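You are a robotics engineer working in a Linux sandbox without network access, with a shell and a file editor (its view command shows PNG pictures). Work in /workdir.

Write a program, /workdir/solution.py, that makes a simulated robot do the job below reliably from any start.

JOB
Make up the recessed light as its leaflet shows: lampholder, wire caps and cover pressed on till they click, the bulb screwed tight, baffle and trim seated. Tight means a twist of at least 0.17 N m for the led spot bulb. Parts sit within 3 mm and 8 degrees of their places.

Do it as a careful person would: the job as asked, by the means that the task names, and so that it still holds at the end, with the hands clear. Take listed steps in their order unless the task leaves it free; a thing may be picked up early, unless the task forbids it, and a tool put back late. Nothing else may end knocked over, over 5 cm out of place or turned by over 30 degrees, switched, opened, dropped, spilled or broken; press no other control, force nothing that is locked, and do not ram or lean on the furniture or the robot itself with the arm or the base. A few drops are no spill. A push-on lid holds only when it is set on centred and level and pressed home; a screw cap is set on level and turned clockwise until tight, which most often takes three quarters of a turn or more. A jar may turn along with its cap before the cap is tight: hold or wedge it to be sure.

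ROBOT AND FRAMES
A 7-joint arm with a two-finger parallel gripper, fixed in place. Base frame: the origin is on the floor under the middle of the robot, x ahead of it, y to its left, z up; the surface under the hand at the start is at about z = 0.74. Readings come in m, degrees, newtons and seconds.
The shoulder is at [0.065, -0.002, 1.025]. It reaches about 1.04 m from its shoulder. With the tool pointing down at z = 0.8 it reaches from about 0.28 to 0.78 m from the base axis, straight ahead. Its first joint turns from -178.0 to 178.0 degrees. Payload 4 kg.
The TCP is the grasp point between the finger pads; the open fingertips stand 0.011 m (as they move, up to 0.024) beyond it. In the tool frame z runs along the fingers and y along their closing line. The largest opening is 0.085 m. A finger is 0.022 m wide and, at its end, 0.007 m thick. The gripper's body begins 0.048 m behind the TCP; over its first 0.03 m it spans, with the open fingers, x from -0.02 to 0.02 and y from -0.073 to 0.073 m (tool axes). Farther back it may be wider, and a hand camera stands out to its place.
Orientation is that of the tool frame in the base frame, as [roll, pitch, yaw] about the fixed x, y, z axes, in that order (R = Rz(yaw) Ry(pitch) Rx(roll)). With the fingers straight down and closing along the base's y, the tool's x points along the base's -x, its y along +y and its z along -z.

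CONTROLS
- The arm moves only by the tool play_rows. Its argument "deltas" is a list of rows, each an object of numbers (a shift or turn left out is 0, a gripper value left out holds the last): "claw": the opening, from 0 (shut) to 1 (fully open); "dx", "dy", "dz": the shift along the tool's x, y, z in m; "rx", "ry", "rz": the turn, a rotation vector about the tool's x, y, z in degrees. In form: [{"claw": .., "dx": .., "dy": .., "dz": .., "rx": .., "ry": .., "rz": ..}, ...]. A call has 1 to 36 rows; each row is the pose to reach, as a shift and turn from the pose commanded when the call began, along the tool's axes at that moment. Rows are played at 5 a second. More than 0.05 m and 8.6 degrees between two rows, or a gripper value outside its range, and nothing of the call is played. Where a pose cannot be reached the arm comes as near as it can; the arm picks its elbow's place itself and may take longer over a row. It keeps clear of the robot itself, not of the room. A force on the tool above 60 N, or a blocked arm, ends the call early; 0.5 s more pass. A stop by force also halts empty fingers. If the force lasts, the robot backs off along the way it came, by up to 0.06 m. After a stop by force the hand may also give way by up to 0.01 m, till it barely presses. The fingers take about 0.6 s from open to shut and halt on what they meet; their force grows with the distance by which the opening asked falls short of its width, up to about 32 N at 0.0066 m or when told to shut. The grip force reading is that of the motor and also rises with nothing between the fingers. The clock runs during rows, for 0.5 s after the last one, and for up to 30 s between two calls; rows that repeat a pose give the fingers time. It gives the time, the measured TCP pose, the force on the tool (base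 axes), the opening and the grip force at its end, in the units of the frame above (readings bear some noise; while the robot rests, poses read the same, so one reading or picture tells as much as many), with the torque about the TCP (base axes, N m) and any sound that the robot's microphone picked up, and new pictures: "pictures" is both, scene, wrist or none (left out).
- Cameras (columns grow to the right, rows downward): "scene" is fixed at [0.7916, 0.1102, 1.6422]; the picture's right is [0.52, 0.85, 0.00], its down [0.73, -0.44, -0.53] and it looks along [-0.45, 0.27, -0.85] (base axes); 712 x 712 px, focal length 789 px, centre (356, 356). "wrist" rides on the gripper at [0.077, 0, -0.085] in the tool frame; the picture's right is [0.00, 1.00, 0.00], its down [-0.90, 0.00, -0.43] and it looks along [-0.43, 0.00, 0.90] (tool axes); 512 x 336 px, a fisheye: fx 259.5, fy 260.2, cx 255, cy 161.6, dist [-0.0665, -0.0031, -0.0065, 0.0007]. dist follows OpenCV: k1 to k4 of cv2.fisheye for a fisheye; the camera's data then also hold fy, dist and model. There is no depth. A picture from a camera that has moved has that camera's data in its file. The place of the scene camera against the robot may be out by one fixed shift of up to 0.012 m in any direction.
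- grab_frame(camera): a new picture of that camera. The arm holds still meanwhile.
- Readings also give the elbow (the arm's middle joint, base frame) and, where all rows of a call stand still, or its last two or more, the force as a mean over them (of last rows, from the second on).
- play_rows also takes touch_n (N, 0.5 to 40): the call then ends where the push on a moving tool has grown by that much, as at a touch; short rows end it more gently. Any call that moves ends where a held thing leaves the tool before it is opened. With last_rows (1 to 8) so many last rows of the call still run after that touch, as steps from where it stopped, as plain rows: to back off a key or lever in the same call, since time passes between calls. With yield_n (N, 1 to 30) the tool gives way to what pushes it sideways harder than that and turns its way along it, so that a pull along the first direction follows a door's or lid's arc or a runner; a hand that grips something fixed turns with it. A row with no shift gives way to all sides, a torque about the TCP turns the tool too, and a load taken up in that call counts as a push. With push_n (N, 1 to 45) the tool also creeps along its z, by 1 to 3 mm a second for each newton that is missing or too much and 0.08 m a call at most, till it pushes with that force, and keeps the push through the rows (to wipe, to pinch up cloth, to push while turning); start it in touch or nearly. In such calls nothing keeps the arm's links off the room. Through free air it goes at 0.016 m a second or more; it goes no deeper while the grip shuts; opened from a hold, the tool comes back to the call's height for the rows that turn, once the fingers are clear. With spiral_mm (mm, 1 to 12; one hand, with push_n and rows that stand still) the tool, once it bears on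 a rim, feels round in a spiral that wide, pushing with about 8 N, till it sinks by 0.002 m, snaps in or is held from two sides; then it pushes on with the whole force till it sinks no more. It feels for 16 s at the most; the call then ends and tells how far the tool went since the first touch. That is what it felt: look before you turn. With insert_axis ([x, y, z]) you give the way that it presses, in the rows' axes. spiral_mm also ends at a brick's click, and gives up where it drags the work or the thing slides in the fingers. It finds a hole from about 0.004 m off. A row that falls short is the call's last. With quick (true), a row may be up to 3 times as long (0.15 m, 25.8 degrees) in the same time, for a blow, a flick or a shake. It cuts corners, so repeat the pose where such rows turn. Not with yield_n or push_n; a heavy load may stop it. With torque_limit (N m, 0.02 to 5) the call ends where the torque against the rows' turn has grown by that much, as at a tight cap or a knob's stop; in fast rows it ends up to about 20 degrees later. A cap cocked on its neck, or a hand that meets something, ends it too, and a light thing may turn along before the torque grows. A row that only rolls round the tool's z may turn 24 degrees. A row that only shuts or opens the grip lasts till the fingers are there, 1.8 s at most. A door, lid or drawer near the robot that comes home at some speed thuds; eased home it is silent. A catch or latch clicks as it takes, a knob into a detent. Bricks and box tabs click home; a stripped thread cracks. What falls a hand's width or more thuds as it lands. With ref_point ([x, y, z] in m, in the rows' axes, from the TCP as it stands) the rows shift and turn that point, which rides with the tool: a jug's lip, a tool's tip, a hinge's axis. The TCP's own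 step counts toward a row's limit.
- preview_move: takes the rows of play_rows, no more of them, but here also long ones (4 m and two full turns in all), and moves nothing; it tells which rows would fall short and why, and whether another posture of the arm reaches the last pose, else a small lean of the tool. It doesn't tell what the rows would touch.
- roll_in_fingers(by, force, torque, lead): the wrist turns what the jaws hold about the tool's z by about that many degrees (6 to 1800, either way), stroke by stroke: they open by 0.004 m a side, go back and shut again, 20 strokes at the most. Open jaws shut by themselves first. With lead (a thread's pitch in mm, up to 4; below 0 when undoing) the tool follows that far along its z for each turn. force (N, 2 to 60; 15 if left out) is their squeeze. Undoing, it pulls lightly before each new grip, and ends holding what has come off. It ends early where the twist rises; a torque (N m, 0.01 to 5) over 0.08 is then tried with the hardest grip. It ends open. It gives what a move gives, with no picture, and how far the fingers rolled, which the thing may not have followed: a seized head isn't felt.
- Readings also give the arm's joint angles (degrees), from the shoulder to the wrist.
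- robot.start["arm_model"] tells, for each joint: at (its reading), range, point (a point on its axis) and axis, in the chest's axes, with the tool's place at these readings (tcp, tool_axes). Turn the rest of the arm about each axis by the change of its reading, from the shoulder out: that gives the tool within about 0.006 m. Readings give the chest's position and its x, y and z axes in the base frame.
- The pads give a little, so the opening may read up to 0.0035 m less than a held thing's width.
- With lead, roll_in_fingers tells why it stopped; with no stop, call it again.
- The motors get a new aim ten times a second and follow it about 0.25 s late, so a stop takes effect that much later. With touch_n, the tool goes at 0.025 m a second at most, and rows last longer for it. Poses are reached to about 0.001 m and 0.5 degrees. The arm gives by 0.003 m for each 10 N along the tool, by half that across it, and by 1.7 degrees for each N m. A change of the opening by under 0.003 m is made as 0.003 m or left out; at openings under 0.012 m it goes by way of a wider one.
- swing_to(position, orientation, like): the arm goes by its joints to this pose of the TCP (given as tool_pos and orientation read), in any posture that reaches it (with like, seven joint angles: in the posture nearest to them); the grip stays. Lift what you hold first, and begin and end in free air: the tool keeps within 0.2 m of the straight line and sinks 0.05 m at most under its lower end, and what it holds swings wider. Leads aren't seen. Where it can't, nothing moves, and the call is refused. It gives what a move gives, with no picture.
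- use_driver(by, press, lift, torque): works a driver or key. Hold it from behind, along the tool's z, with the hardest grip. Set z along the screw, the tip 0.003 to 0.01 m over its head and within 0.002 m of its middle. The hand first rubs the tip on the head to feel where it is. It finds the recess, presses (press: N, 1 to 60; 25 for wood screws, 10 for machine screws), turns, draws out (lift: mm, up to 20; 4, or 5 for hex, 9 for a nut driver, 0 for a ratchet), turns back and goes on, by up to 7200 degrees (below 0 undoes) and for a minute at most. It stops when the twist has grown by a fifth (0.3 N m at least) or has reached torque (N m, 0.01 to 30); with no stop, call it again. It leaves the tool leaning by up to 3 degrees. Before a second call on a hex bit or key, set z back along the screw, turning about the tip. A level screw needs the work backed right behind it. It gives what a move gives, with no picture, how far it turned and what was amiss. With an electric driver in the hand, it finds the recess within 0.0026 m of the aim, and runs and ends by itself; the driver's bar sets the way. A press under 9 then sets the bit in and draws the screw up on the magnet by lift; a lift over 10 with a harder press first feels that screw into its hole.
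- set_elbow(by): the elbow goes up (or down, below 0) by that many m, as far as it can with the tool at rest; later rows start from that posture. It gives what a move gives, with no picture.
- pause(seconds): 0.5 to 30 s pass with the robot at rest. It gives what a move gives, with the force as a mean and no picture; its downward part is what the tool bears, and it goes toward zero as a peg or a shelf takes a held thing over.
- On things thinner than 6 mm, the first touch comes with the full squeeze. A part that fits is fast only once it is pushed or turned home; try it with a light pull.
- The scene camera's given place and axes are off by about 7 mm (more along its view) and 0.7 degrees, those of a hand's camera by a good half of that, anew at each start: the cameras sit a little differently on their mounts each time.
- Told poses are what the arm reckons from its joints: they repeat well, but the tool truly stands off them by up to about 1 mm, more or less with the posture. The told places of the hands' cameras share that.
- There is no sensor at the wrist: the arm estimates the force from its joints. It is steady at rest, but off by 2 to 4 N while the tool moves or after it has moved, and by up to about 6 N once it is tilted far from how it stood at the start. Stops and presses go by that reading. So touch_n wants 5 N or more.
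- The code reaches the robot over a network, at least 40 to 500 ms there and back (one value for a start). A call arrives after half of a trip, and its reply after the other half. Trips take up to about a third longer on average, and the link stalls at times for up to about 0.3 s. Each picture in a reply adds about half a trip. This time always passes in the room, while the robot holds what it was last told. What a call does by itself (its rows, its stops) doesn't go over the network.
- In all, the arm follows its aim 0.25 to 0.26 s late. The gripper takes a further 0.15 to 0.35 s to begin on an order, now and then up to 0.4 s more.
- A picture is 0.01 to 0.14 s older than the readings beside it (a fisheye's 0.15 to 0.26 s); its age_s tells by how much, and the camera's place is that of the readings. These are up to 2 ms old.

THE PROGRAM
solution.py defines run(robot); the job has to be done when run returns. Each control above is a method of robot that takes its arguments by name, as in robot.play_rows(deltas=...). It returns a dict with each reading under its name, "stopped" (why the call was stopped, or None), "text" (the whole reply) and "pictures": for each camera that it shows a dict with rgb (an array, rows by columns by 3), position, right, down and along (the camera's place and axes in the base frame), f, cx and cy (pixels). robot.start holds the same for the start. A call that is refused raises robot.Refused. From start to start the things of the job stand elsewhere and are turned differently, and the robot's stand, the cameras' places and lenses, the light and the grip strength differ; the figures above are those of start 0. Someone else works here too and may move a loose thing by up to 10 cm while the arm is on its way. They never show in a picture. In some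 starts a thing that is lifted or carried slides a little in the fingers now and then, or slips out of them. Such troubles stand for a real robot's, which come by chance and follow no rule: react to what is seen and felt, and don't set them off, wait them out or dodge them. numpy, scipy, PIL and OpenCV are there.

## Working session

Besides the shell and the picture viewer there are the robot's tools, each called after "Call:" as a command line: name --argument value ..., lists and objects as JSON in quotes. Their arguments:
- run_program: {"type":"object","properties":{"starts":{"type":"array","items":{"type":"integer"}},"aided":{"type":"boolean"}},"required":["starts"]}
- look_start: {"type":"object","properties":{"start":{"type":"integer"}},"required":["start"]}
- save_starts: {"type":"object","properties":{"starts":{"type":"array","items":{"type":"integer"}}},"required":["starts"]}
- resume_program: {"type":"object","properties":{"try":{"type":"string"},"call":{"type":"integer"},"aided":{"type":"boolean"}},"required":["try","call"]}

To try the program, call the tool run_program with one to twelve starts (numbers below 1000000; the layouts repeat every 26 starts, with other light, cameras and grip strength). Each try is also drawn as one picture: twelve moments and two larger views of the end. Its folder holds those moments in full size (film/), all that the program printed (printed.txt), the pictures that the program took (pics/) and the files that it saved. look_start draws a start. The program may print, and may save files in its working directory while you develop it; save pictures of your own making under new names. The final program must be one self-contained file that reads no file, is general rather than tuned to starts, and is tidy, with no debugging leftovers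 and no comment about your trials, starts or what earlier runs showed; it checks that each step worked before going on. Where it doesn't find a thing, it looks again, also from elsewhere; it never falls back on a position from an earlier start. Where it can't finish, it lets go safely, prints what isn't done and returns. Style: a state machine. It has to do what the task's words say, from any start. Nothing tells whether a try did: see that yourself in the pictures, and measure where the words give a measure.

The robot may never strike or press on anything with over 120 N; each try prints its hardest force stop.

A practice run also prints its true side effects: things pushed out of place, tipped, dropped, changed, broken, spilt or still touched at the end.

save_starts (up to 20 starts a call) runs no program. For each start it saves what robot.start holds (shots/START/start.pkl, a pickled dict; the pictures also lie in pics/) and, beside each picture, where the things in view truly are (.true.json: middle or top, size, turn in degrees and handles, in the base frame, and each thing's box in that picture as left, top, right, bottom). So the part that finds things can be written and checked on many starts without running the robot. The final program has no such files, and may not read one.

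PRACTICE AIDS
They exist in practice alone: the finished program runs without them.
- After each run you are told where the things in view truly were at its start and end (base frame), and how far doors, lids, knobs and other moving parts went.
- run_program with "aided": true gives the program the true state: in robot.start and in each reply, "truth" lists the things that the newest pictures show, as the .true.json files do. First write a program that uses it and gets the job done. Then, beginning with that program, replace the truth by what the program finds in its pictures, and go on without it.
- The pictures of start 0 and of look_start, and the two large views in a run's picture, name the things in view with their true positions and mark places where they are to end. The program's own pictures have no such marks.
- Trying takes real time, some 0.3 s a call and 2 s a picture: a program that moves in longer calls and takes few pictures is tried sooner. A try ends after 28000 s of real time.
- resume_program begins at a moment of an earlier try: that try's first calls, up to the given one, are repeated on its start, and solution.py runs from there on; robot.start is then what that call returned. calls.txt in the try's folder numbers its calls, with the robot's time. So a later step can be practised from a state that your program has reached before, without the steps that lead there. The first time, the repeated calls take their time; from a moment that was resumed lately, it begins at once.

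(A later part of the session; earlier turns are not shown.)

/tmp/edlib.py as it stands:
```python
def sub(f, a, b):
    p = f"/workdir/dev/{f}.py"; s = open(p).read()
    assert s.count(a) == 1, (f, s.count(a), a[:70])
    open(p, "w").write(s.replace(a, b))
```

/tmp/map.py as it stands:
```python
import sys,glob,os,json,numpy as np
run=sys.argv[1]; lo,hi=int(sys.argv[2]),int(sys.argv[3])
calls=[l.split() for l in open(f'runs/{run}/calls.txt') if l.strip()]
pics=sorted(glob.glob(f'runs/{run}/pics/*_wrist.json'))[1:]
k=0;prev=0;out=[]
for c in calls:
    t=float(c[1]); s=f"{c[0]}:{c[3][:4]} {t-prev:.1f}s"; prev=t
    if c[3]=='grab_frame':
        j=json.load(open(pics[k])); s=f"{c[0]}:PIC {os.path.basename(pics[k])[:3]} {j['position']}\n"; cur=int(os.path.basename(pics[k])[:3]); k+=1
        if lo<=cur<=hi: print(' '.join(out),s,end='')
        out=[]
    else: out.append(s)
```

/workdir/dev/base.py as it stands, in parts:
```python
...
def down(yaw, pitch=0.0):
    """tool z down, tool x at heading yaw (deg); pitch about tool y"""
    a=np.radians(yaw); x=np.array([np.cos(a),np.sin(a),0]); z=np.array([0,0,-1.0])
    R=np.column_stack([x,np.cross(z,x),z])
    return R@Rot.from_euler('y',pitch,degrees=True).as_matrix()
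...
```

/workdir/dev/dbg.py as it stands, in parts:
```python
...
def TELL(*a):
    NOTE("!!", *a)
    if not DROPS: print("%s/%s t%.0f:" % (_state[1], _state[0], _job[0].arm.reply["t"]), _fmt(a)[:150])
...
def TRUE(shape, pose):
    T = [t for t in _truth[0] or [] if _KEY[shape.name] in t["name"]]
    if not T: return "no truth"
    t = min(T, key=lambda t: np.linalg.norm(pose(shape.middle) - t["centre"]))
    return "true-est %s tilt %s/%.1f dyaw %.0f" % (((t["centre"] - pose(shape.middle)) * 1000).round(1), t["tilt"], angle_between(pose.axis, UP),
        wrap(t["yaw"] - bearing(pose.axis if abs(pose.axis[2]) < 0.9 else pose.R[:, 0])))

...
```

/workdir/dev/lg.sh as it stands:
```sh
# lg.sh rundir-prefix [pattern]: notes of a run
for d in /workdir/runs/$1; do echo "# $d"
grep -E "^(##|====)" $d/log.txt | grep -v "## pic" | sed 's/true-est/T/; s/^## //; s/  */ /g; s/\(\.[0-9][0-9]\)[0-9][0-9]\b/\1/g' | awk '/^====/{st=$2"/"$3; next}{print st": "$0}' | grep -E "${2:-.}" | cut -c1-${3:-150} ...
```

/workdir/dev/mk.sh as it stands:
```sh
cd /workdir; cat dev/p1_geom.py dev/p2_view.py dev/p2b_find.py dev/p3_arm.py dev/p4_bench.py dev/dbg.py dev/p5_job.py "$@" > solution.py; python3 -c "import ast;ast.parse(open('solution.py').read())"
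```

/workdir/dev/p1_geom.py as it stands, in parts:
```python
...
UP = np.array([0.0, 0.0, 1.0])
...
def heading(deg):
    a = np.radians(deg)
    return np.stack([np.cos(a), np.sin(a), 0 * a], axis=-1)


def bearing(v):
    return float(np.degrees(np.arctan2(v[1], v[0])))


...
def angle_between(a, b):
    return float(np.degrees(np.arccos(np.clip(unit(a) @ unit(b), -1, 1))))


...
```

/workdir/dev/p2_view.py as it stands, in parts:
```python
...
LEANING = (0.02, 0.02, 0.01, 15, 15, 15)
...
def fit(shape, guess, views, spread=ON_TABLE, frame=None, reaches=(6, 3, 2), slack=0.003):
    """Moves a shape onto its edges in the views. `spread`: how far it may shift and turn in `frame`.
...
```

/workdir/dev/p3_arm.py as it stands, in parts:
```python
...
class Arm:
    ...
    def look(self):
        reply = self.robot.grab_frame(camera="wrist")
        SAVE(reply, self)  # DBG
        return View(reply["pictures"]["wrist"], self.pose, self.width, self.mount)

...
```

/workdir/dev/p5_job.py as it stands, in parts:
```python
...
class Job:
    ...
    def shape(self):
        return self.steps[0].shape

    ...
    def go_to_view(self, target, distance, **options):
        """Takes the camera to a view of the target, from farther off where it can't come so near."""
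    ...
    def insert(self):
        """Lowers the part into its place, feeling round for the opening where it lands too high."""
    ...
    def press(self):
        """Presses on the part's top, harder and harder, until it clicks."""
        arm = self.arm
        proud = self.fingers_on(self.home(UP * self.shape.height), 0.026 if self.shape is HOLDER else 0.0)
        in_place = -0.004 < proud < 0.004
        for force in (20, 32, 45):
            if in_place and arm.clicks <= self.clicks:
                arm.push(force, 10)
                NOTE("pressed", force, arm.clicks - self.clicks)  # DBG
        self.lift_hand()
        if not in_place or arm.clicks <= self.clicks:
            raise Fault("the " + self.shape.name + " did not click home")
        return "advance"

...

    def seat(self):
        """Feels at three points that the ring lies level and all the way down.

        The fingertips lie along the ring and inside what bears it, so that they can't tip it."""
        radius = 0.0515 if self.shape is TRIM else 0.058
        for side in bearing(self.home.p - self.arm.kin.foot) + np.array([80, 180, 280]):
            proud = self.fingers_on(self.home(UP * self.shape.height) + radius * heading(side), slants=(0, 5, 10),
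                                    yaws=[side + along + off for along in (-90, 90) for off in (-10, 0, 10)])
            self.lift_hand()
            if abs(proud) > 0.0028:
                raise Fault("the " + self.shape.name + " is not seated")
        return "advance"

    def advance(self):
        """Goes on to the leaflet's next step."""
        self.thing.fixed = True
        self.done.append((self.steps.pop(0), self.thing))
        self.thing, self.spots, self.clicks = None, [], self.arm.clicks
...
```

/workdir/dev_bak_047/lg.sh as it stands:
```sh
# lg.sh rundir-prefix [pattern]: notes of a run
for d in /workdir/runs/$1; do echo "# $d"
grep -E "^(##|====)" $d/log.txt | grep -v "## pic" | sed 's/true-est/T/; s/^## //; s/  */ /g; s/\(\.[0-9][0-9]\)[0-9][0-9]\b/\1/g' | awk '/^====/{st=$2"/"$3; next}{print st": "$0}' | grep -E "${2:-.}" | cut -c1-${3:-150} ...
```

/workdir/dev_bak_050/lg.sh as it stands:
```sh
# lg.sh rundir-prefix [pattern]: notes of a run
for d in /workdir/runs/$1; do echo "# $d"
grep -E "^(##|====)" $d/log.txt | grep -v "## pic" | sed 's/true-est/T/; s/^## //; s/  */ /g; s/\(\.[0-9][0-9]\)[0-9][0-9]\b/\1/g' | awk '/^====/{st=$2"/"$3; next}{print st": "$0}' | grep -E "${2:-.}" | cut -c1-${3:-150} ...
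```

View /tmp/b.png

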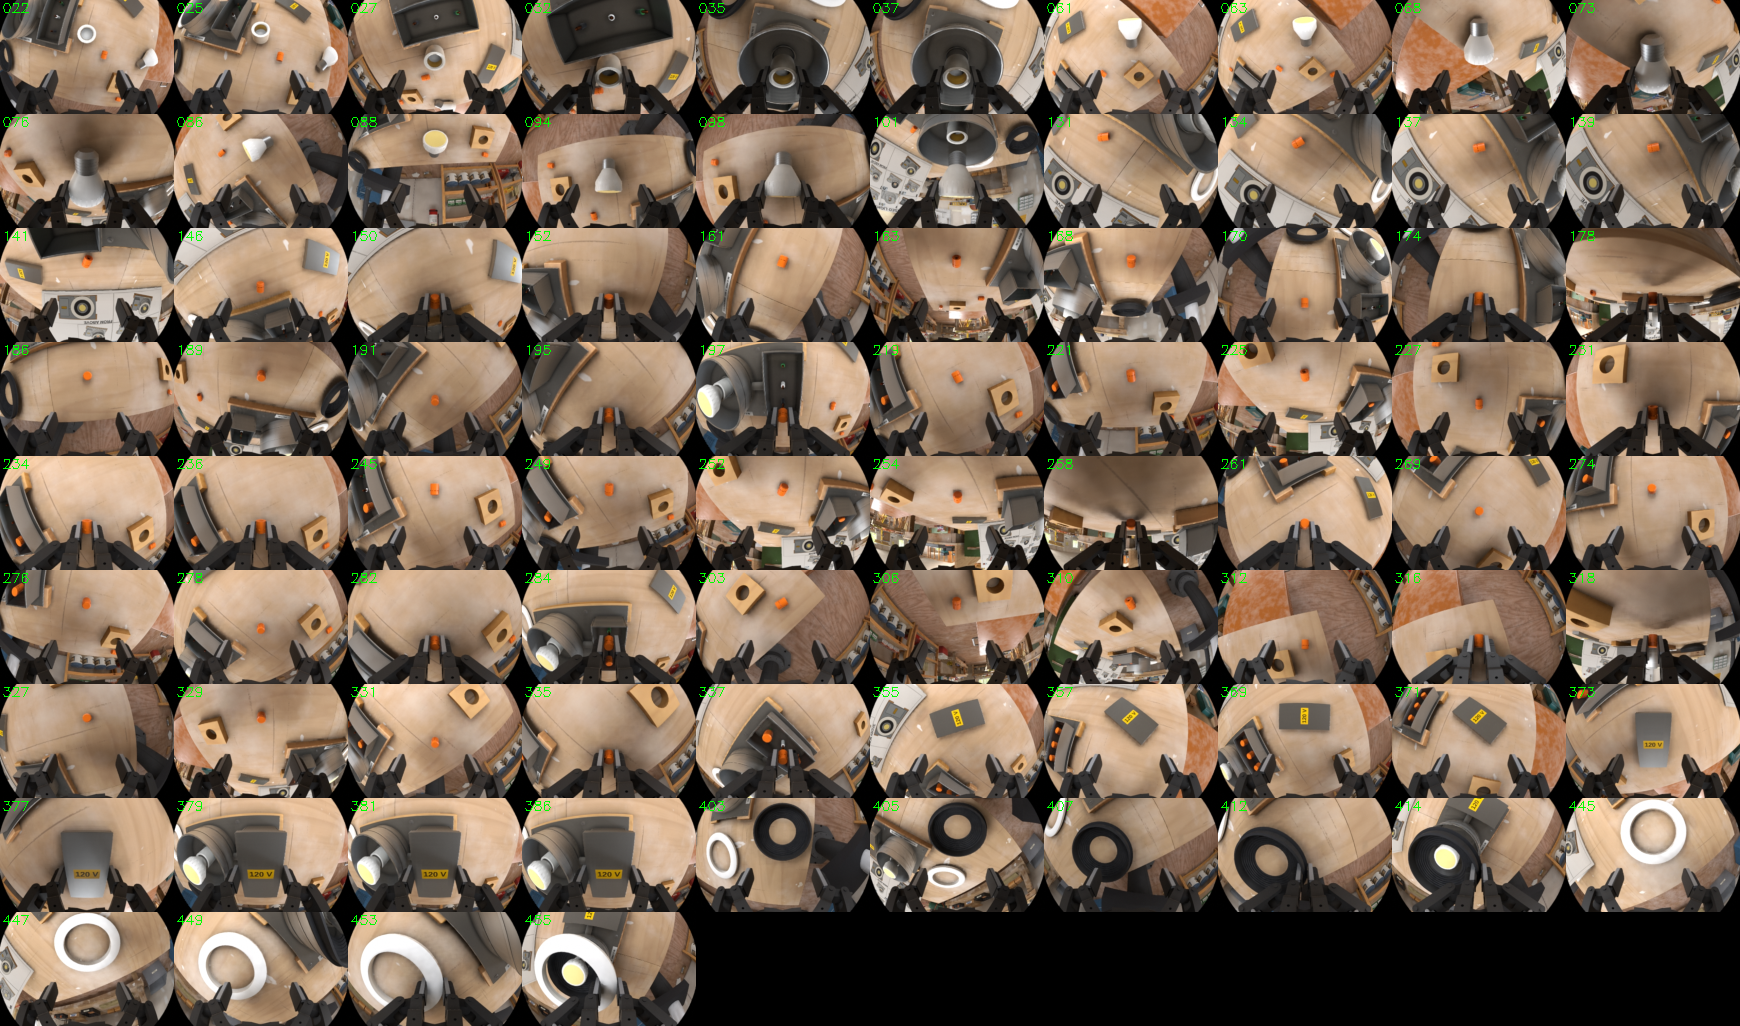

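```bash
cd /workdir && for s in 1022 1012; do echo == $s; python3 /tmp/map.py 053_start$s 0 999 | sed 's/\[.*//; s/:play//g; s/s / /g' | awk 'NF>22' ; python3 - <<E
calls=[l.split() for l in open('runs/053_start$s/calls.txt') if l.strip()]
k=max(i for i,c in enumerate(calls) if c[3]=='grab_frame')
print(' '.join(f"{c[0]} {float(c[1])-float(p[1]):.1f}" for p,c in zip(calls[k:],calls[k+1:])))
E
done
```

```text
== 1022
26 1.7 27 2.9 28 1.7 29 1.8 30 1.4 31 1.8 32 1.1 33 1.4 34 1.4 35 2.4 36 2.8 37 1.4 38 2.6 39 1.9 40 1.2 41 1.4 42 2.7 43:PIC 055 
56 2.7 57 2.5 58 1.8 59 1.5 60 1.8 61 1.7 62 1.8 63 1.5 64:swin 2.4 65:swin 5.3 66 1.2 67 1.1 68 2.8 69:roll 62.2 70:roll 41.4 71:roll 13.0 72 1.8 73 1.1 74 1.4 75 2.4 76 3.0 77 1.4 78 1.8 79 1.0 80 1.7 81:swin 7.2 82 1.6 83:PIC 105 
138 1.3 139 2.8 140 1.6 141 1.8 142 1.8 143 1.9 144 1.0 145 1.0 146 1.3 147 2.4 148 2.9 149 1.4 150 2.6 151 1.9 152 1.2 153 1.6 154 2.7 155:PIC 184 
192 1.3 193 2.9 194 1.6 195 1.8 196 1.7 197 1.8 198 1.0 199 1.1 200 1.2 201 2.4 202 3.0 203 1.4 204 2.6 205 1.8 206 1.3 207 1.6 208 1.1 209:swin 4.7 210 1.6 211:PIC 245 
262 1.3 263 3.1 264 1.5 265 1.8 266 1.6 267 1.9 268 1.0 269 1.0 270 1.3 271 2.4 272 2.8 273 1.4 274 1.8 275 1.0 276 1.7 277 1.7 278:PIC 316 
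291 1.5 292 3.1 293 1.7 294 1.8 295 1.9 296 1.8 297 1.0 298 1.1 299 1.8 300 2.4 301 2.7 302 1.5 303 2.6 304 2.6 305 1.8 306 1.3 307 2.0 308 3.7 309:PIC 348 
325 4.1 326 1.2 327 1.8 328 1.9 329 1.0 330 2.4 331 2.9 332 1.4 333 1.9 334 1.0 335 2.4 336 0.9 337 2.4 338 2.8 339 1.2 340 1.8 341 3.1 342 0.8 343 2.4 344 2.8 345 1.4 346 1.8 347 1.0 348 1.7 349:swin 2.5 350 2.0 351:PIC 392 
404 1.5 405 3.0 406 1.4 407 1.9 408 1.6 409 1.8 410 1.9 411 1.2 412 2.4 413 3.1 414 1.4 415 1.8 416 1.1 417 2.6 418 0.8 419 2.5 420 3.0 421 1.4 422 1.8 423 3.1 424 0.8 425 2.4 426 2.7 427 1.4 428 1.8 429 1.1 430 1.2
== 1012
30 1.7 31 2.9 32 1.6 33 1.8 34 2.1 35 1.9 36 1.0 37 2.9 38 1.2 39 2.5 40 2.9 41 1.4 42 2.6 43 1.9 44 1.2 45 1.7 46 3.9 47:PIC 061 
80 2.8 81 2.5 82 1.4 83 1.8 84 1.7 85 1.8 86 2.3 87 1.1 88 2.6 89:roll 63.1 90:roll 39.8 91:roll 12.3 92 1.9 93 1.2 94 1.9 95 2.4 96 2.9 97 1.4 98 1.9 99 1.0 100 1.6 101:swin 4.9 102 1.7 103:PIC 131 
165 1.3 166 3.0 167 1.5 168 1.9 169 1.7 170 1.8 171 1.0 172 1.1 173 1.6 174 2.5 175 2.8 176 1.4 177 2.7 178 1.5 179 1.8 180 1.6 181 1.2 182:swin 2.0 183 1.6 184:PIC 219 
247 1.3 248 2.7 249 1.6 250 1.9 251 1.6 252 1.9 253 1.0 254 1.1 255 1.2 256 2.5 257 2.9 258 1.5 259 2.6 260 1.8 261 1.3 262 1.6 263 3.7 264:PIC 303 
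297 1.3 298 3.1 299 1.8 300 1.8 301 1.8 302 1.1 303 1.1 304 1.2 305 2.4 306 2.7 307 1.4 308 2.7 309 1.8 310 1.3 311 1.6 312 2.1 313:PIC 355 
344 7.6 345 1.2 346 1.8 347 1.9 348 1.5 349 2.4 350 2.9 351 1.4 352 2.6 353 1.9 354 1.2 355 1.7 356 1.1 357:swin 5.7 358 1.2 359:PIC 403 
370 2.6 371 2.9 372 1.4 373 1.9 374 1.6 375 1.9 376 1.8 377 1.3 378 2.4 379 2.8 380 1.5 381 1.8 382 1.0 383 2.5 384 0.8 385 2.5 386 2.7 387 1.4 388 1.9 389 1.0 390 3.1 391 0.8 392 2.5 393 3.1 394 1.4 395 1.9 396 1.0 397 1.7 398 3.5 399:PIC 445 
410 1.5 411 2.9 412 1.4 413 1.9 414 1.6 415 1.9 416 2.0 417 1.3 418 2.4 419 2.9 420 1.4 421 1.9 422 1.0 423 2.5 424 0.9 425 2.4 426 2.9 427 1.4 428 1.9 429 1.0 430 3.1 431 0.8 432 2.5 433 2.8 434 1.5 435 1.8 436 1.0 437 1.3
```

```bash
cd /workdir && md5sum dev/final_052.py && cat > solution.py <<'E'
def run(robot):
    print(" | ".join(l for l in robot.start["text"].split("\n") if not l.startswith(("chest", "elbow", "joints allow"))))
E
```

```text
d9f118b35d6eb0b5af2eb213024be849  dev/final_052.py
```

Call:
resume_program --try "053_start1022" --call 166

```text
start 1022: the program ran to its end; ended at 444 s after 0 calls; force stops 0; side effects: cl cap2 is still touched; picture: runs/054_start1022/film.png
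truly, at the start (base frame, m): light baffle middle [0.079, 0.568, 0.758], turned -114.0 degrees; light trim ring middle [0.215, 0.732, 0.749], turned -59.0 degrees; porcelain lampholder middle [0.543, 0.211, 0.759], turned 155.0 degrees; led spot bulb middle [0.287, 0.383, 0.76], turned -72.0 degrees; push-on wire cap middle [0.527, 0.447, 0.747], turned -155.0 degrees; push-on wire cap middle [0.351, 0.265, 0.747], turned -160.0 degrees; push-on wire cap middle [0.409, 0.258, 0.747], turned 174.0 degrees; splice cover middle [0.488, 0.337, 0.745], turned -2.0 degrees
truly, at the end (base frame, m): light baffle middle [0.079, 0.568, 0.758], turned -114.0 degrees; light trim ring middle [0.215, 0.732, 0.749], turned -59.0 degrees; led spot bulb middle [0.34, 0.537, 0.812], turned -91.0 degrees; push-on wire cap middle [0.4, 0.431, 0.79], turned -5.0 degrees; push-on wire cap middle [0.351, 0.265, 0.747], turned -160.0 degrees; push-on wire cap middle [0.329, 0.335, 0.762], turned -20.0 degrees; splice cover middle [0.488, 0.337, 0.745], turned -2.0 degrees
t: 443.5 | tool_pos: [0.3475, 0.3286, 0.7782] | orientation: [179.8, -45.1, 160.4] | force: [1.5, -0.2, 1.4] | torque: [0.08, -0.23, 0.39] | grip_width: 0.0139 | grip_force: 18.4 | joint angles: [-1.4, 76.6, -60.8, 81.4, 22.0, 70.8, 107.9]
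```

Call:
resume_program --try "053_start1022" --call 325

```text
start 1022: the program ran to its end; ended at 738 s after 0 calls; force stops 0; side effects: cl baffle is still touched; picture: runs/055_start1022/film.png
truly, at the start (base frame, m): light baffle middle [0.079, 0.568, 0.758], turned -114.0 degrees; light trim ring middle [0.215, 0.732, 0.749], turned -59.0 degrees; porcelain lampholder middle [0.543, 0.211, 0.759], turned 155.0 degrees; led spot bulb middle [0.287, 0.383, 0.76], turned -72.0 degrees; push-on wire cap middle [0.527, 0.447, 0.747], turned -155.0 degrees; push-on wire cap middle [0.351, 0.265, 0.747], turned -160.0 degrees; push-on wire cap middle [0.409, 0.258, 0.747], turned 174.0 degrees; splice cover middle [0.488, 0.337, 0.745], turned -2.0 degrees
truly, at the end (base frame, m): light baffle middle [0.34, 0.537, 0.827], turned -162.0 degrees; light trim ring middle [0.215, 0.732, 0.749], turned -59.0 degrees; porcelain lampholder middle [0.34, 0.537, 0.781], turned 170.0 degrees; led spot bulb middle [0.34, 0.537, 0.812], turned -91.0 degrees; splice cover middle [0.423, 0.454, 0.799], turned -45.0 degrees; recessed light leaflet middle [0.53, 0.762, 0.873], turned -49.0 degrees
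t: 738.4 | tool_pos: [0.3703, 0.482, 0.8507] | orientation: [-179.9, 1.1, 29.1] | force: [1.3, -0.4, 2.8] | mean force: [-0.48, 0.2, 8.22] | torque: [0.2, 0.05, -0.04] | grip_width: 0.0071 | grip_force: 45.0 | joint angles: [63.7, 46.6, 13.4, 73.5, -11.5, 62.2, -19.8] | the tool went since the first touch: [-0.0019, -0.0015, -0.0057] | stopped in row 6: it sank and bears again, or is held from two sides; the commanded pose is now the measured one
```

Call:
resume_program --try "053_start1022" --call 369

```text
start 1022: the program ran to its end; ended at 821 s after 0 calls; force stops 1, the hardest at 90 N; side effects: cl trim is still touched; picture: runs/056_start1022/film.png
truly, at the start (base frame, m): light baffle middle [0.079, 0.568, 0.758], turned -114.0 degrees; light trim ring middle [0.215, 0.732, 0.749], turned -59.0 degrees; porcelain lampholder middle [0.543, 0.211, 0.759], turned 155.0 degrees; led spot bulb middle [0.287, 0.383, 0.76], turned -72.0 degrees; push-on wire cap middle [0.527, 0.447, 0.747], turned -155.0 degrees; push-on wire cap middle [0.351, 0.265, 0.747], turned -160.0 degrees; push-on wire cap middle [0.409, 0.258, 0.747], turned 174.0 degrees; splice cover middle [0.488, 0.337, 0.745], turned -2.0 degrees
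truly, at the end (base frame, m): light baffle middle [0.34, 0.537, 0.826], turned 114.0 degrees; light trim ring middle [0.341, 0.536, 0.849], turned -49.0 degrees; porcelain lampholder middle [0.34, 0.537, 0.781], turned 170.0 degrees; led spot bulb middle [0.34, 0.537, 0.812], turned -91.0 degrees; splice cover middle [0.423, 0.454, 0.799], turned -45.0 degrees; recessed light leaflet middle [0.53, 0.762, 0.873], turned -49.0 degrees
t: 821.3 | tool_pos: [0.386, 0.4909, 0.8644] | orientation: [-179.2, -0.6, 45.0] | force: [0.8, -0.2, 0.1] | mean force: [1.97, -0.17, 7.94] | torque: [0.1, -0.01, 0.11] | grip_width: 0.0228 | grip_force: 44.2 | joint angles: [61.2, 46.4, 10.4, 70.6, -9.2, 63.0, -4.9] | the tool went since the first touch: [0.0001, -0.0025, -0.0003] | stops so far: 1, the hardest at 90 N | stopped in row 6: it sank and bears again, or is held from two sides; the commanded pose is now the measured one
```

Call:
resume_program --try "053_start1022" --call 339

```text
start 1022: the program ran to its end; ended at 764 s after 0 calls; force stops 1, the hardest at 90 N; side effects: none; picture: runs/057_start1022/film.png
truly, at the start (base frame, m): light baffle middle [0.079, 0.568, 0.758], turned -114.0 degrees; light trim ring middle [0.215, 0.732, 0.749], turned -59.0 degrees; porcelain lampholder middle [0.543, 0.211, 0.759], turned 155.0 degrees; led spot bulb middle [0.287, 0.383, 0.76], turned -72.0 degrees; push-on wire cap middle [0.527, 0.447, 0.747], turned -155.0 degrees; push-on wire cap middle [0.351, 0.265, 0.747], turned -160.0 degrees; push-on wire cap middle [0.409, 0.258, 0.747], turned 174.0 degrees; splice cover middle [0.488, 0.337, 0.745], turned -2.0 degrees
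truly, at the end (base frame, m): light baffle middle [0.339, 0.537, 0.826], turned -137.0 degrees; light trim ring middle [0.215, 0.732, 0.749], turned -59.0 degrees; porcelain lampholder middle [0.34, 0.537, 0.781], turned 170.0 degrees; led spot bulb middle [0.34, 0.537, 0.812], turned -91.0 degrees; splice cover middle [0.423, 0.454, 0.799], turned -45.0 degrees; recessed light leaflet middle [0.53, 0.762, 0.873], turned -49.0 degrees
t: 763.6 | tool_pos: [0.3142, 0.4868, 0.8695] | orientation: [-179.8, -0.1, -17.6] | force: [1.1, 0.7, 1.0] | mean force: [-0.68, -1.98, 15.87] | torque: [0.07, 0.18, -0.08] | grip_width: 0.0 | grip_force: 34.6 | joint angles: [75.5, 42.5, 23.5, 80.1, -17.9, 60.8, -66.4] | stops so far: 1, the hardest at 90 N | stopped in row 3: the force on the tool passed its limit at 90 N (the readings are from after the stop); the commanded pose is now the measured one
```

Call:
resume_program --try "053_start1012" --call 375

```text
start 1012: the program ran to its end; ended at 840 s after 0 calls; force stops 1, the hardest at 60 N; side effects: none; picture: runs/058_start1012/film.png
truly, at the start (base frame, m): light baffle middle [0.356, 0.224, 0.758], turned 113.0 degrees; light trim ring middle [0.436, 0.417, 0.749], turned -139.0 degrees; porcelain lampholder middle [0.671, 0.104, 0.759], turned 111.0 degrees; led spot bulb middle [0.788, -0.04, 0.76], turned 120.0 degrees; push-on wire cap middle [0.654, 0.296, 0.747], turned -126.0 degrees; push-on wire cap middle [0.683, 0.039, 0.747], turned 47.0 degrees; push-on wire cap middle [0.66, -0.127, 0.747], turned 121.0 degrees; splice cover middle [0.821, 0.149, 0.745], turned 17.0 degrees
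truly, at the end (base frame, m): light baffle middle [0.551, 0.254, 0.826], turned 83.0 degrees; light trim ring middle [0.436, 0.417, 0.749], turned -139.0 degrees; porcelain lampholder middle [0.552, 0.254, 0.781], turned 141.0 degrees; led spot bulb middle [0.552, 0.254, 0.812], turned -108.0 degrees; splice cover middle [0.635, 0.171, 0.799], turned -45.0 degrees; recessed light leaflet middle [0.812, 0.443, 0.873], turned -48.0 degrees
t: 840.1 | tool_pos: [0.5359, 0.1932, 0.8934] | orientation: [-179.7, -0.1, -15.1] | force: [-0.5, 1.8, -1.1] | torque: [-0.16, -0.07, -0.09] | grip_width: 0.0179 | grip_force: 0.0 | joint angles: [15.1, 36.2, -11.1, 85.7, 7.5, 58.6, -43.1] | stops so far: 1, the hardest at 60 N
```

```bash
cd /workdir && cat dev/only.sh; echo; grep -h "FAULT.*seated" runs/0[3-5]*/log.txt | sort | uniq -c; grep -l "FAULT.*seated" runs/0[3-5]*/log.txt; grep -l "stops so far" runs/*/log.txt; sh dev/lg.sh "0[45]*" "/seat: proud" | grep -v "^#" | awk '{k=$1" "int($3+($3>0?0.5:-0.5)); c[k]++} END{for(k in c)print k,c[k]}' | sort
```

```text
# only.sh "steps" "drops"
cat > /tmp/only.py <<F
STEPS[:] = [STEPS[k] for k in ($1,)]; DROPS = '$2'
def run(robot):
    if "scene" not in robot.start["pictures"]:
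        robot.start["pictures"]["scene"] = robot.grab_frame(camera="scene")["pictures"]["scene"]
    Job(robot).run()
F
sh /workdir/dev/mk.sh /tmp/only.py

      3 ## !! FAULT the trim is not seated
runs/039_start124/log.txt
runs/028_start34/log.txt
runs/028_start39/log.txt
runs/028_start40/log.txt
runs/029_start39/log.txt
runs/033_start30/log.txt
runs/033_start39/log.txt
runs/037_start106/log.txt
runs/045_start171/log.txt
runs/048_start184/log.txt
runs/048_start185/log.txt
baffle/seat: 0 74
baffle/seat: 1 31
trim/seat: -1 27
trim/seat: -2 1
trim/seat: 0 66
trim/seat: 1 11grep: /workdir/runs/046_start162/log.txt: No such file or directory
grep: /workdir/runs/047_start162/log.txt: No such file or directory
grep: /workdir/runs/052_start1000/log.txt: No such file or directory
grep: /workdir/runs/052_start1001/log.txt: No such file or directory
grep: /workdir/runs/052_start1002/log.txt: No such file or directory
grep: /workdir/runs/052_start1003/log.txt: No such file or directory
grep: /workdir/runs/052_start1004/log.txt: No such file or directory
grep: /workdir/runs/052_start1005/log.txt: No such file or directory
grep: /workdir/runs/052_start1006/log.txt: No such file or directory
grep: /workdir/runs/052_start1007/log.txt: No such file or directory
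grep: /workdir/runs/052_start1008/log.txt: No such file or directory
grep: /workdir/runs/052_start1009/log.txt: No such file or directory
grep: /workdir/runs/052_start1010/log.txt: No such file or directory
grep: /workdir/runs/052_start1011/log.txt: No such file or directory
grep: /workdir/runs/053_start1012/log.txt: No such file or directory
grep: /workdir/runs/053_start1013/log.txt: No such file or directory
grep: /workdir/runs/053_start1014/log.txt: No such file or directory
grep: /workdir/runs/053_start1015/log.txt: No such file or directory
grep: /workdir/runs/053_start1016/log.txt: No such file or directory
grep: /workdir/runs/053_start1017/log.txt: No such file or directory
grep: /workdir/runs/053_start1018/log.txt: No such file or directory
grep: /workdir/runs/053_start1019/log.txt: No such file or directory
grep: /workdir/runs/053_start1020/log.txt: No such file or directory
grep: /workdir/runs/053_start1021/log.txt: No such file or directory
grep: /workdir/runs/053_start1022/log.txt: No such file or directory
grep: /workdir/runs/053_start1023/log.txt: No such file or directory
grep: /workdir/runs/054_start1022/log.txt: No such file or directory
grep: /workdir/runs/055_start1022/log.txt: No such file or directory
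grep: /workdir/runs/056_start1022/log.txt: No such file or directory
grep: /workdir/runs/057_start1022/log.txt: No such file or directory
grep: /workdir/runs/058_start1012/log.txt: No such file or directory
```

```bash
cd /workdir && for f in $(grep -ls "stops so far" runs/*/log.txt); do awk -v f=$f '/^====/{st=$2"/"$3} /passed its limit|arm was blocked/ && /^t:/{match($0,/hardest at [0-9]+ N/); h=substr($0,RSTART,RLENGTH); match($0,/stopped[^|]*/); print f, st, h, substr($0,RSTART,70)}' $f; done | cut -c6-170; python3 /tmp/map.py 053_start1012 373 386 | sed 's/\[.*//; s/:play//g'
```

```text
028_start34/log.txt lampholder/survey  stopped: the arm was blocked (forearm on the robot's body)
028_start34/log.txt lampholder/survey  stopped: the arm was blocked (forearm on the robot's body)
028_start34/log.txt lampholder/survey  stopped: the arm was blocked (forearm on the robot's body)
028_start39/log.txt bulb/measure  stopped in row 3: the arm was blocked (arm near the robot's body)
028_start39/log.txt bulb/measure  stopped: the arm was blocked (arm near the robot's body)
028_start39/log.txt bulb/measure  stopped: the arm was blocked (arm near the robot's body)
028_start39/log.txt bulb/measure  stopped: the arm was blocked (arm near the robot's body)
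028_start40/log.txt bulb/carry hardest at 92 N stopped: the force on the tool passed its limit at 92 N (the readings 
029_start39/log.txt   stopped in row 1: the arm was blocked (arm near the robot's body)
033_start30/log.txt cap/press hardest at 60 N stopped in row 3: the force on the tool passed its limit at 60 N (the 
033_start39/log.txt lampholder/survey  stopped: the arm was blocked (arm near the robot's body)
037_start106/log.txt cover/carry  stopped in row 12: the arm was blocked
045_start171/log.txt trim/seat hardest at 60 N stopped in row 6: the force on the tool passed its limit at 60 N (the 
048_start184/log.txt cover/carry  stopped in row 14: the arm was blocked
048_start185/log.txt bulb/carry  stopped in row 18: the arm was blocked
329 3.1s 330:PIC 373 
331 1.1s 332 2.8s 333 1.9s 334:PIC 377 
335 4.0s 336:PIC 379 
337 1.9s 338:PIC 381 
339 1.5s 340 2.2s 341 1.5s 342 1.8s 343:PIC 386 
```

Call:
resume_program --try "053_start1012" --call 337

```text
start 1012: the program ran to its end; ended at 767 s after 0 calls; force stops 1, the hardest at 60 N; side effects: cl cover is still touched; picture: runs/059_start1012/film.png
truly, at the start (base frame, m): light baffle middle [0.356, 0.224, 0.758], turned 113.0 degrees; light trim ring middle [0.436, 0.417, 0.749], turned -139.0 degrees; porcelain lampholder middle [0.671, 0.104, 0.759], turned 111.0 degrees; led spot bulb middle [0.788, -0.04, 0.76], turned 120.0 degrees; push-on wire cap middle [0.654, 0.296, 0.747], turned -126.0 degrees; push-on wire cap middle [0.683, 0.039, 0.747], turned 47.0 degrees; push-on wire cap middle [0.66, -0.127, 0.747], turned 121.0 degrees; splice cover middle [0.821, 0.149, 0.745], turned 17.0 degrees
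truly, at the end (base frame, m): light baffle middle [0.356, 0.224, 0.758], turned 113.0 degrees; light trim ring middle [0.436, 0.417, 0.749], turned -139.0 degrees; porcelain lampholder middle [0.552, 0.254, 0.781], turned 141.0 degrees; led spot bulb middle [0.552, 0.254, 0.812], turned -108.0 degrees; push-on wire cap middle [0.612, 0.148, 0.79], turned -158.0 degrees; push-on wire cap middle [0.635, 0.171, 0.79], turned -79.0 degrees; splice cover middle [0.635, 0.171, 0.822], turned -45.0 degrees; recessed light leaflet middle [0.812, 0.443, 0.873], turned -48.0 degrees
t: 766.8 | tool_pos: [0.6352, 0.1709, 0.8379] | orientation: [179.8, 0.0, 45.1] | force: [-0.1, 2.3, 0.3] | torque: [-0.24, -0.02, 0.09] | grip_width: 0.06 | grip_force: 33.2 | joint angles: [3.4, 53.4, -28.3, 67.4, 25.0, 64.9, 12.8] | stops so far: 1, the hardest at 60 N
```

Call:
resume_program --try "053_start1012" --call 178

```text
start 1012: the program ran to its end; ended at 467 s after 0 calls; force stops 1, the hardest at 60 N; side effects: cl cap0 is still touched; picture: runs/060_start1012/film.png
truly, at the start (base frame, m): light baffle middle [0.356, 0.224, 0.758], turned 113.0 degrees; light trim ring middle [0.436, 0.417, 0.749], turned -139.0 degrees; porcelain lampholder middle [0.671, 0.104, 0.759], turned 111.0 degrees; led spot bulb middle [0.788, -0.04, 0.76], turned 120.0 degrees; push-on wire cap middle [0.654, 0.296, 0.747], turned -126.0 degrees; push-on wire cap middle [0.683, 0.039, 0.747], turned 47.0 degrees; push-on wire cap middle [0.66, -0.127, 0.747], turned 121.0 degrees; splice cover middle [0.821, 0.149, 0.745], turned 17.0 degrees
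truly, at the end (base frame, m): light baffle middle [0.356, 0.224, 0.758], turned 113.0 degrees; light trim ring middle [0.436, 0.417, 0.749], turned -139.0 degrees; porcelain lampholder middle [0.552, 0.254, 0.781], turned 141.0 degrees; led spot bulb middle [0.552, 0.254, 0.812], turned -108.0 degrees; push-on wire cap middle [0.612, 0.148, 0.79], turned -158.0 degrees; push-on wire cap middle [0.683, 0.039, 0.747], turned 47.0 degrees; push-on wire cap middle [0.66, -0.127, 0.747], turned 121.0 degrees; splice cover middle [0.821, 0.149, 0.745], turned 17.0 degrees; recessed light leaflet middle [0.812, 0.443, 0.873], turned -48.0 degrees
t: 467.3 | tool_pos: [0.6138, 0.1472, 0.8229] | orientation: [179.8, 0.1, 45.2] | force: [-2.1, 0.1, 3.0] | mean force: [-7.91, -1.74, 27.52] | torque: [-0.1, 0.09, 0.02] | grip_width: 0.0 | grip_force: 24.5 | joint angles: [9.9, 48.4, -9.4, 75.7, 8.7, 56.6, 24.3] | heard: snap | stops so far: 1, the hardest at 60 N | stopped in row 5: the force on the tool passed its limit at 60 N (the readings are from after the stop); the commanded pose is now the measured one
```

```bash
cd /workdir && cp dev/final_052.py solution.py && md5sum solution.py && grep -B7 -A3 "passed its limit" runs/033_start30/log.txt | sed 's/| o: [^|]*//; s/| torque[^|]*//; s/| q: [^|]*//' | cut -c1-200; for f in runs/0[45]*/log.txt; do grep -E "^(====|## pressed|## proud)" $f | awk '/^====/{st=$2; if(l!="")print l; l=""; next} /proud/&&0{next} /pressed/{l=st" "$3" "$4}'; done 2>/dev/null | sort | uniq -c
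```

```text
d9f118b35d6eb0b5af2eb213024be849  solution.py
t: 668.2 | p: [0.5295 0.3477 0.8685] | force: [1.4 0.0 0.3] | width: 0.0 
t: 670.7 | p: [0.5292 0.3478 0.831] | force: [0.5 0.3 0.5] | width: 0.0 
t: 672.6 | p: [0.5287 0.3478 0.8245] | force: [1.1 -0.2 1.6] | width: 0.0 | stopped in row 6: TOUCH
t: 674.2 | p: [0.5292 0.3482 0.8244] | force: [-0.4 -1.5 7.7] | width: 0.0 
## proud 0.9000 0
t: 677.0 | p: [0.5299 0.3485 0.8236] | force: [-2.9 -3.1 19.4] | width: 0.0 
## pressed 20 0
t: 678.3 | p: [0.531 0.3487 0.8234] | force: [-0.6 -1.9 1.6] | width: 0.0 | heard: snap | stops so far: 1 the hardest at 60 N | stopped in row 3: the force on the tool passed its limit at 60 N (the re
## pressed 32 1
t: 680.2 | p: [0.5312 0.3487 0.8678] | force: [0.6 -1.0 -0.1] | width: 0.0 | stops so far: 1 the hardest at 60 N
==== cap advance
     62 cap 20 1
     48 cap 32 1
      2 cap 45 0
     27 cover 20 1
     16 cover 32 1
     58 lampholder 20 1
      2 lampholder 32 1
```

```bash
cd /workdir && cp -r dev dev_bak_053 && python3 - <<'E'
import sys; sys.path.insert(0,'/tmp')
from edlib import sub
f='p5_job'
sub(f,"for force in (20, 32, 45):","for force in (20, 25, 30, 35, 40, 45):")
sub(f,'''    def seat(self):
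        """Feels at three points that the ring lies level and all the way down.
''','''    def seat(self):
        """Sees from two sides that the ring lies level and all the way down. Where that is in doubt, it is felt."""
        arm, home, views = self.arm, self.home, []
        for side in bearing(home.p - arm.kin.foot) + np.array([-70, 70]):
            if self.go_to_view(home(self.shape.middle), 0.21, along=0.4 * heading(side) - UP,
                               unlike=[view.eye.p for view in views]):
                views.append(arm.look())
        if len(views) < 2:
            return "feel"
        pose, quality = fit(self.shape, home, views, LEANING, reaches=(12, 8, 5, 3, 2))
        off, tilt = np.linalg.norm(pose(self.shape.middle) - home(self.shape.middle)), angle_between(pose.axis, UP)
        TELL("seen", quality, ((pose(self.shape.middle) - home(self.shape.middle)) * 1000).round(1), tilt, TRUE(self.shape, pose))  # DBG
        return "advance" if quality > 0.6 and off < 0.002 and tilt < 2 else "feel"

    def feel(self):
        """Feels at three points that the ring lies level and all the way down.
''')
E
sh dev/only.sh "0,1,6,7" "" && grep -c . solution.py
```

```text
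1861
```

Call:
run_program --starts '[1022,1003,1014,1020,1024,1025]' --aided true

```text
start 1022: the program ran to its end; ended at 396 s after 144 calls; force stops 0; side effects: none; picture: runs/061_start1022/film.png
truly, at the start (base frame, m): light baffle middle [0.079, 0.568, 0.758], turned -114.0 degrees; light trim ring middle [0.215, 0.732, 0.749], turned -59.0 degrees; porcelain lampholder middle [0.543, 0.211, 0.759], turned 155.0 degrees; led spot bulb middle [0.287, 0.383, 0.76], turned -72.0 degrees; push-on wire cap middle [0.527, 0.447, 0.747], turned -155.0 degrees; push-on wire cap middle [0.351, 0.265, 0.747], turned -160.0 degrees; push-on wire cap middle [0.409, 0.258, 0.747], turned 174.0 degrees; splice cover middle [0.488, 0.337, 0.745], turned -2.0 degrees
truly, at the end (base frame, m): light baffle middle [0.34, 0.537, 0.826], turned -169.0 degrees; light trim ring middle [0.34, 0.536, 0.846], turned -43.0 degrees; porcelain lampholder middle [0.34, 0.537, 0.781], turned 169.0 degrees; led spot bulb middle [0.34, 0.537, 0.812], turned -89.0 degrees; push-on wire cap middle [0.527, 0.447, 0.747], turned -155.0 degrees; push-on wire cap middle [0.351, 0.265, 0.747], turned -160.0 degrees; push-on wire cap middle [0.409, 0.258, 0.747], turned 174.0 degrees; splice cover middle [0.488, 0.337, 0.745], turned -2.0 degrees; recessed light leaflet middle [0.53, 0.762, 0.873], turned -49.0 degrees
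baffle/seat t313: seen 0.5470 [ 0.1 -0.3 -0.2] 1.3778 true-est [-0.4  0.2  0.2] tilt 0/1.4 dyaw -116
trim/seat t394: seen 0.8306 [ 0.2 -1.2 -1.4] 0.7450 true-est [-0.5  0.1  1.4] tilt 0/0.7 dyaw 2
The light is made up.

start 1003: the program ran to its end; ended at 411 s after 163 calls; force stops 0; side effects: none; picture: runs/061_start1003/film.png
truly, at the start (base frame, m): light baffle middle [0.422, 0.153, 0.758], turned 59.0 degrees; light trim ring middle [0.625, 0.143, 0.749], turned -14.0 degrees; porcelain lampholder middle [0.467, -0.288, 0.759], turned -174.0 degrees; led spot bulb middle [0.43, -0.114, 0.76], turned -101.0 degrees; push-on wire cap middle [0.67, -0.054, 0.747], turned 42.0 degrees; push-on wire cap middle [0.445, -0.48, 0.747], turned -103.0 degrees; push-on wire cap middle [0.587, -0.428, 0.747], turned -137.0 degrees; splice cover middle [0.57, -0.329, 0.745], turned 169.0 degrees
truly, at the end (base frame, m): light baffle middle [0.571, -0.11, 0.826], turned -1.0 degrees; light trim ring middle [0.571, -0.111, 0.846], turned -58.0 degrees; porcelain lampholder middle [0.57, -0.11, 0.781], turned -130.0 degrees; led spot bulb middle [0.57, -0.11, 0.812], turned -150.0 degrees; push-on wire cap middle [0.445, -0.48, 0.747], turned -103.0 degrees; push-on wire cap middle [0.587, -0.428, 0.747], turned -137.0 degrees; splice cover middle [0.57, -0.329, 0.745], turned 169.0 degrees; recessed light leaflet middle [0.867, -0.04, 0.873], turned -91.0 degrees
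lampholder/pick t39: moved? 0.0000
lampholder/locate t42: not where it was 0.9948 [ 0.4675 -0.2877  0.7573] true-est [-63.5  56.7   1.7] tilt 0/1.8 dyaw -175
baffle/seat t325: seen 0.5915 [-1.  -0.6 -0.2] 1.5341 true-est [ 1.1 -0.   0.2] tilt 0/1.5 dyaw 89
trim/seat t409: seen 0.9355 [ 0.4 -0.8 -1.3] 0.3131 true-est [0.7 0.2 1.3] tilt 0/0.3 dyaw 32
The light is made up.

start 1014: the program ran to its end; ended at 428 s after 154 calls; force stops 0; side effects: none; picture: runs/061_start1014/film.png
truly, at the start (base frame, m): light baffle middle [0.198, 0.374, 0.758], turned -52.0 degrees; light trim ring middle [0.144, 0.576, 0.749], turned -8.0 degrees; porcelain lampholder middle [0.341, 0.632, 0.759], turned -124.0 degrees; led spot bulb middle [0.597, 0.422, 0.76], turned 10.0 degrees; push-on wire cap middle [0.544, 0.486, 0.747], turned -115.0 degrees; push-on wire cap middle [0.489, 0.387, 0.747], turned 100.0 degrees; push-on wire cap middle [0.632, 0.329, 0.747], turned 121.0 degrees; splice cover middle [0.633, 0.528, 0.745], turned -171.0 degrees
truly, at the end (base frame, m): light baffle middle [0.36, 0.52, 0.826], turned -97.0 degrees; light trim ring middle [0.361, 0.52, 0.846], turned -7.0 degrees; led spot bulb middle [0.36, 0.52, 0.812], turned -30.0 degrees; push-on wire cap middle [0.544, 0.486, 0.747], turned -115.0 degrees; push-on wire cap middle [0.489, 0.387, 0.747], turned 100.0 degrees; push-on wire cap middle [0.632, 0.329, 0.747], turned 121.0 degrees; splice cover middle [0.633, 0.528, 0.745], turned -171.0 degrees; recessed light leaflet middle [0.3, 0.816, 0.873], turned -2.0 degrees
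baffle/seat t336: seen 0.5579 [-0.7 -0.8 -0.7] 1.0325 true-est [ 0.7 -0.6  0.7] tilt 0/1.0 dyaw -97
trim/seat t426: seen 0.9639 [ 1.  -0.1 -1.3] 0.1784 true-est [ 0.  -0.3  1.3] tilt 0/0.2 dyaw -7
The light is made up.

start 1020: the program ran to its end; ended at 412 s after 151 calls; force stops 0; side effects: none; picture: runs/061_start1020/film.png
truly, at the start (base frame, m): light baffle middle [0.32, 0.488, 0.758], turned 178.0 degrees; light trim ring middle [0.554, 0.627, 0.749], turned -166.0 degrees; porcelain lampholder middle [0.569, 0.266, 0.759], turned -13.0 degrees; led spot bulb middle [0.284, 0.029, 0.76], turned 85.0 degrees; push-on wire cap middle [0.404, 0.204, 0.747], turned 41.0 degrees; push-on wire cap middle [0.283, 0.346, 0.747], turned -7.0 degrees; push-on wire cap middle [0.561, 0.371, 0.747], turned -59.0 degrees; splice cover middle [0.501, 0.094, 0.745], turned -28.0 degrees
truly, at the end (base frame, m): light baffle middle [0.469, 0.39, 0.826], turned 178.0 degrees; light trim ring middle [0.469, 0.39, 0.846], turned 151.0 degrees; porcelain lampholder middle [0.47, 0.39, 0.781], turned 0.0 degrees; led spot bulb middle [0.47, 0.39, 0.812], turned -145.0 degrees; push-on wire cap middle [0.404, 0.204, 0.747], turned 41.0 degrees; push-on wire cap middle [0.283, 0.346, 0.747], turned -7.0 degrees; push-on wire cap middle [0.561, 0.371, 0.747], turned -59.0 degrees; splice cover middle [0.501, 0.094, 0.745], turned -28.0 degrees; recessed light leaflet middle [0.771, 0.413, 0.873], turned -93.0 degrees
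baffle/seat t314: seen 0.5000 [ 0.4  1.  -0.7] 0.5101 true-est [0.3 0.4 0.7] tilt 0/0.5 dyaw -92
trim/seat t410: seen 0.8167 [-1.7 -0.6 -0.8] 1.0860 true-est [0.4 1.  0.8] tilt 0/1.1 dyaw -119
The light is made up.

start 1024: the program ran to its end; ended at 419 s after 157 calls; force stops 0; side effects: none; picture: runs/061_start1024/film.png
truly, at the start (base frame, m): light baffle middle [0.265, 0.516, 0.758], turned -14.0 degrees; light trim ring middle [0.315, 0.726, 0.749], turned -134.0 degrees; porcelain lampholder middle [0.419, 0.331, 0.759], turned -101.0 degrees; led spot bulb middle [0.529, 0.288, 0.76], turned 84.0 degrees; push-on wire cap middle [0.563, 0.117, 0.747], turned -155.0 degrees; push-on wire cap middle [0.374, 0.415, 0.747], turned 75.0 degrees; push-on wire cap middle [0.578, 0.236, 0.747], turned 149.0 degrees; splice cover middle [0.629, 0.348, 0.745], turned 15.0 degrees
truly, at the end (base frame, m): light baffle middle [0.445, 0.502, 0.826], turned -43.0 degrees; light trim ring middle [0.445, 0.502, 0.846], turned -119.0 degrees; porcelain lampholder middle [0.446, 0.502, 0.781], turned -70.0 degrees; led spot bulb middle [0.446, 0.502, 0.812], turned -144.0 degrees; push-on wire cap middle [0.563, 0.117, 0.747], turned -155.0 degrees; push-on wire cap middle [0.374, 0.415, 0.747], turned 75.0 degrees; push-on wire cap middle [0.578, 0.236, 0.747], turned 149.0 degrees; splice cover middle [0.629, 0.348, 0.745], turned 15.0 degrees; recessed light leaflet middle [0.64, 0.741, 0.873], turned -44.0 degrees
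baffle/draw_out t304: draw out 0.0018
baffle/seat t329: seen 0.6042 [-1.2 -0.3 -1.4] 2.4828 true-est [ 1.1 -0.8  1.4] tilt 0/2.5 dyaw 2
trim/seat t418: seen 0.9398 [-0.5 -0.5 -1.4] 0.4786 true-est [0.5 0.4 1.4] tilt 0/0.5 dyaw -74
The light is made up.

start 1025: the program ran to its end; ended at 500 s after 212 calls; force stops 1, the hardest at 73 N; side effects: none; picture: runs/061_start1025/film.png
truly, at the start (base frame, m): light baffle middle [0.188, 0.464, 0.758], turned 10.0 degrees; light trim ring middle [0.291, 0.681, 0.749], turned -41.0 degrees; porcelain lampholder middle [0.621, 0.36, 0.759], turned 60.0 degrees; led spot bulb middle [0.423, 0.191, 0.76], turned 128.0 degrees; push-on wire cap middle [0.566, 0.498, 0.747], turned 40.0 degrees; push-on wire cap middle [0.47, 0.611, 0.747], turned 111.0 degrees; push-on wire cap middle [0.423, 0.271, 0.747], turned -64.0 degrees; splice cover middle [0.734, 0.287, 0.745], turned -42.0 degrees
truly, at the end (base frame, m): light baffle middle [0.411, 0.467, 0.826], turned -38.0 degrees; light trim ring middle [0.41, 0.467, 0.846], turned -72.0 degrees; porcelain lampholder middle [0.41, 0.467, 0.781], turned 60.0 degrees; led spot bulb middle [0.41, 0.467, 0.812], turned 165.0 degrees; push-on wire cap middle [0.566, 0.498, 0.747], turned 40.0 degrees; push-on wire cap middle [0.47, 0.611, 0.747], turned 111.0 degrees; push-on wire cap middle [0.423, 0.271, 0.747], turned -64.0 degrees; splice cover middle [0.734, 0.287, 0.745], turned -42.0 degrees; recessed light leaflet middle [0.576, 0.705, 0.873], turned -47.0 degrees
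baffle/seat t286: seen 0.5064 [-1.6 -0.6 -3.4] 3.6845 true-est [0.5 0.2 3.4] tilt 0/3.7 dyaw 25
baffle/feel t312: FAULT the baffle is not seated
baffle/examine t322: examined 0.6023 [0.0013 0.008  0.0891] true-est [ 0.3 -0.2  1.9] tilt 11/11.7 dyaw 22
baffle/seat t373: seen 0.5424 [ 0.1  0.9 -3. ] 2.2363 true-est [ 0.8 -0.3  3. ] tilt 0/2.2 dyaw 7
trim/seat t459: seen 0.7720 [-0.5 -0.2 -2.7] 1.0866 true-est [0.4 0.8 2.7] tilt 0/1.1 dyaw -27
The light is made up.
```

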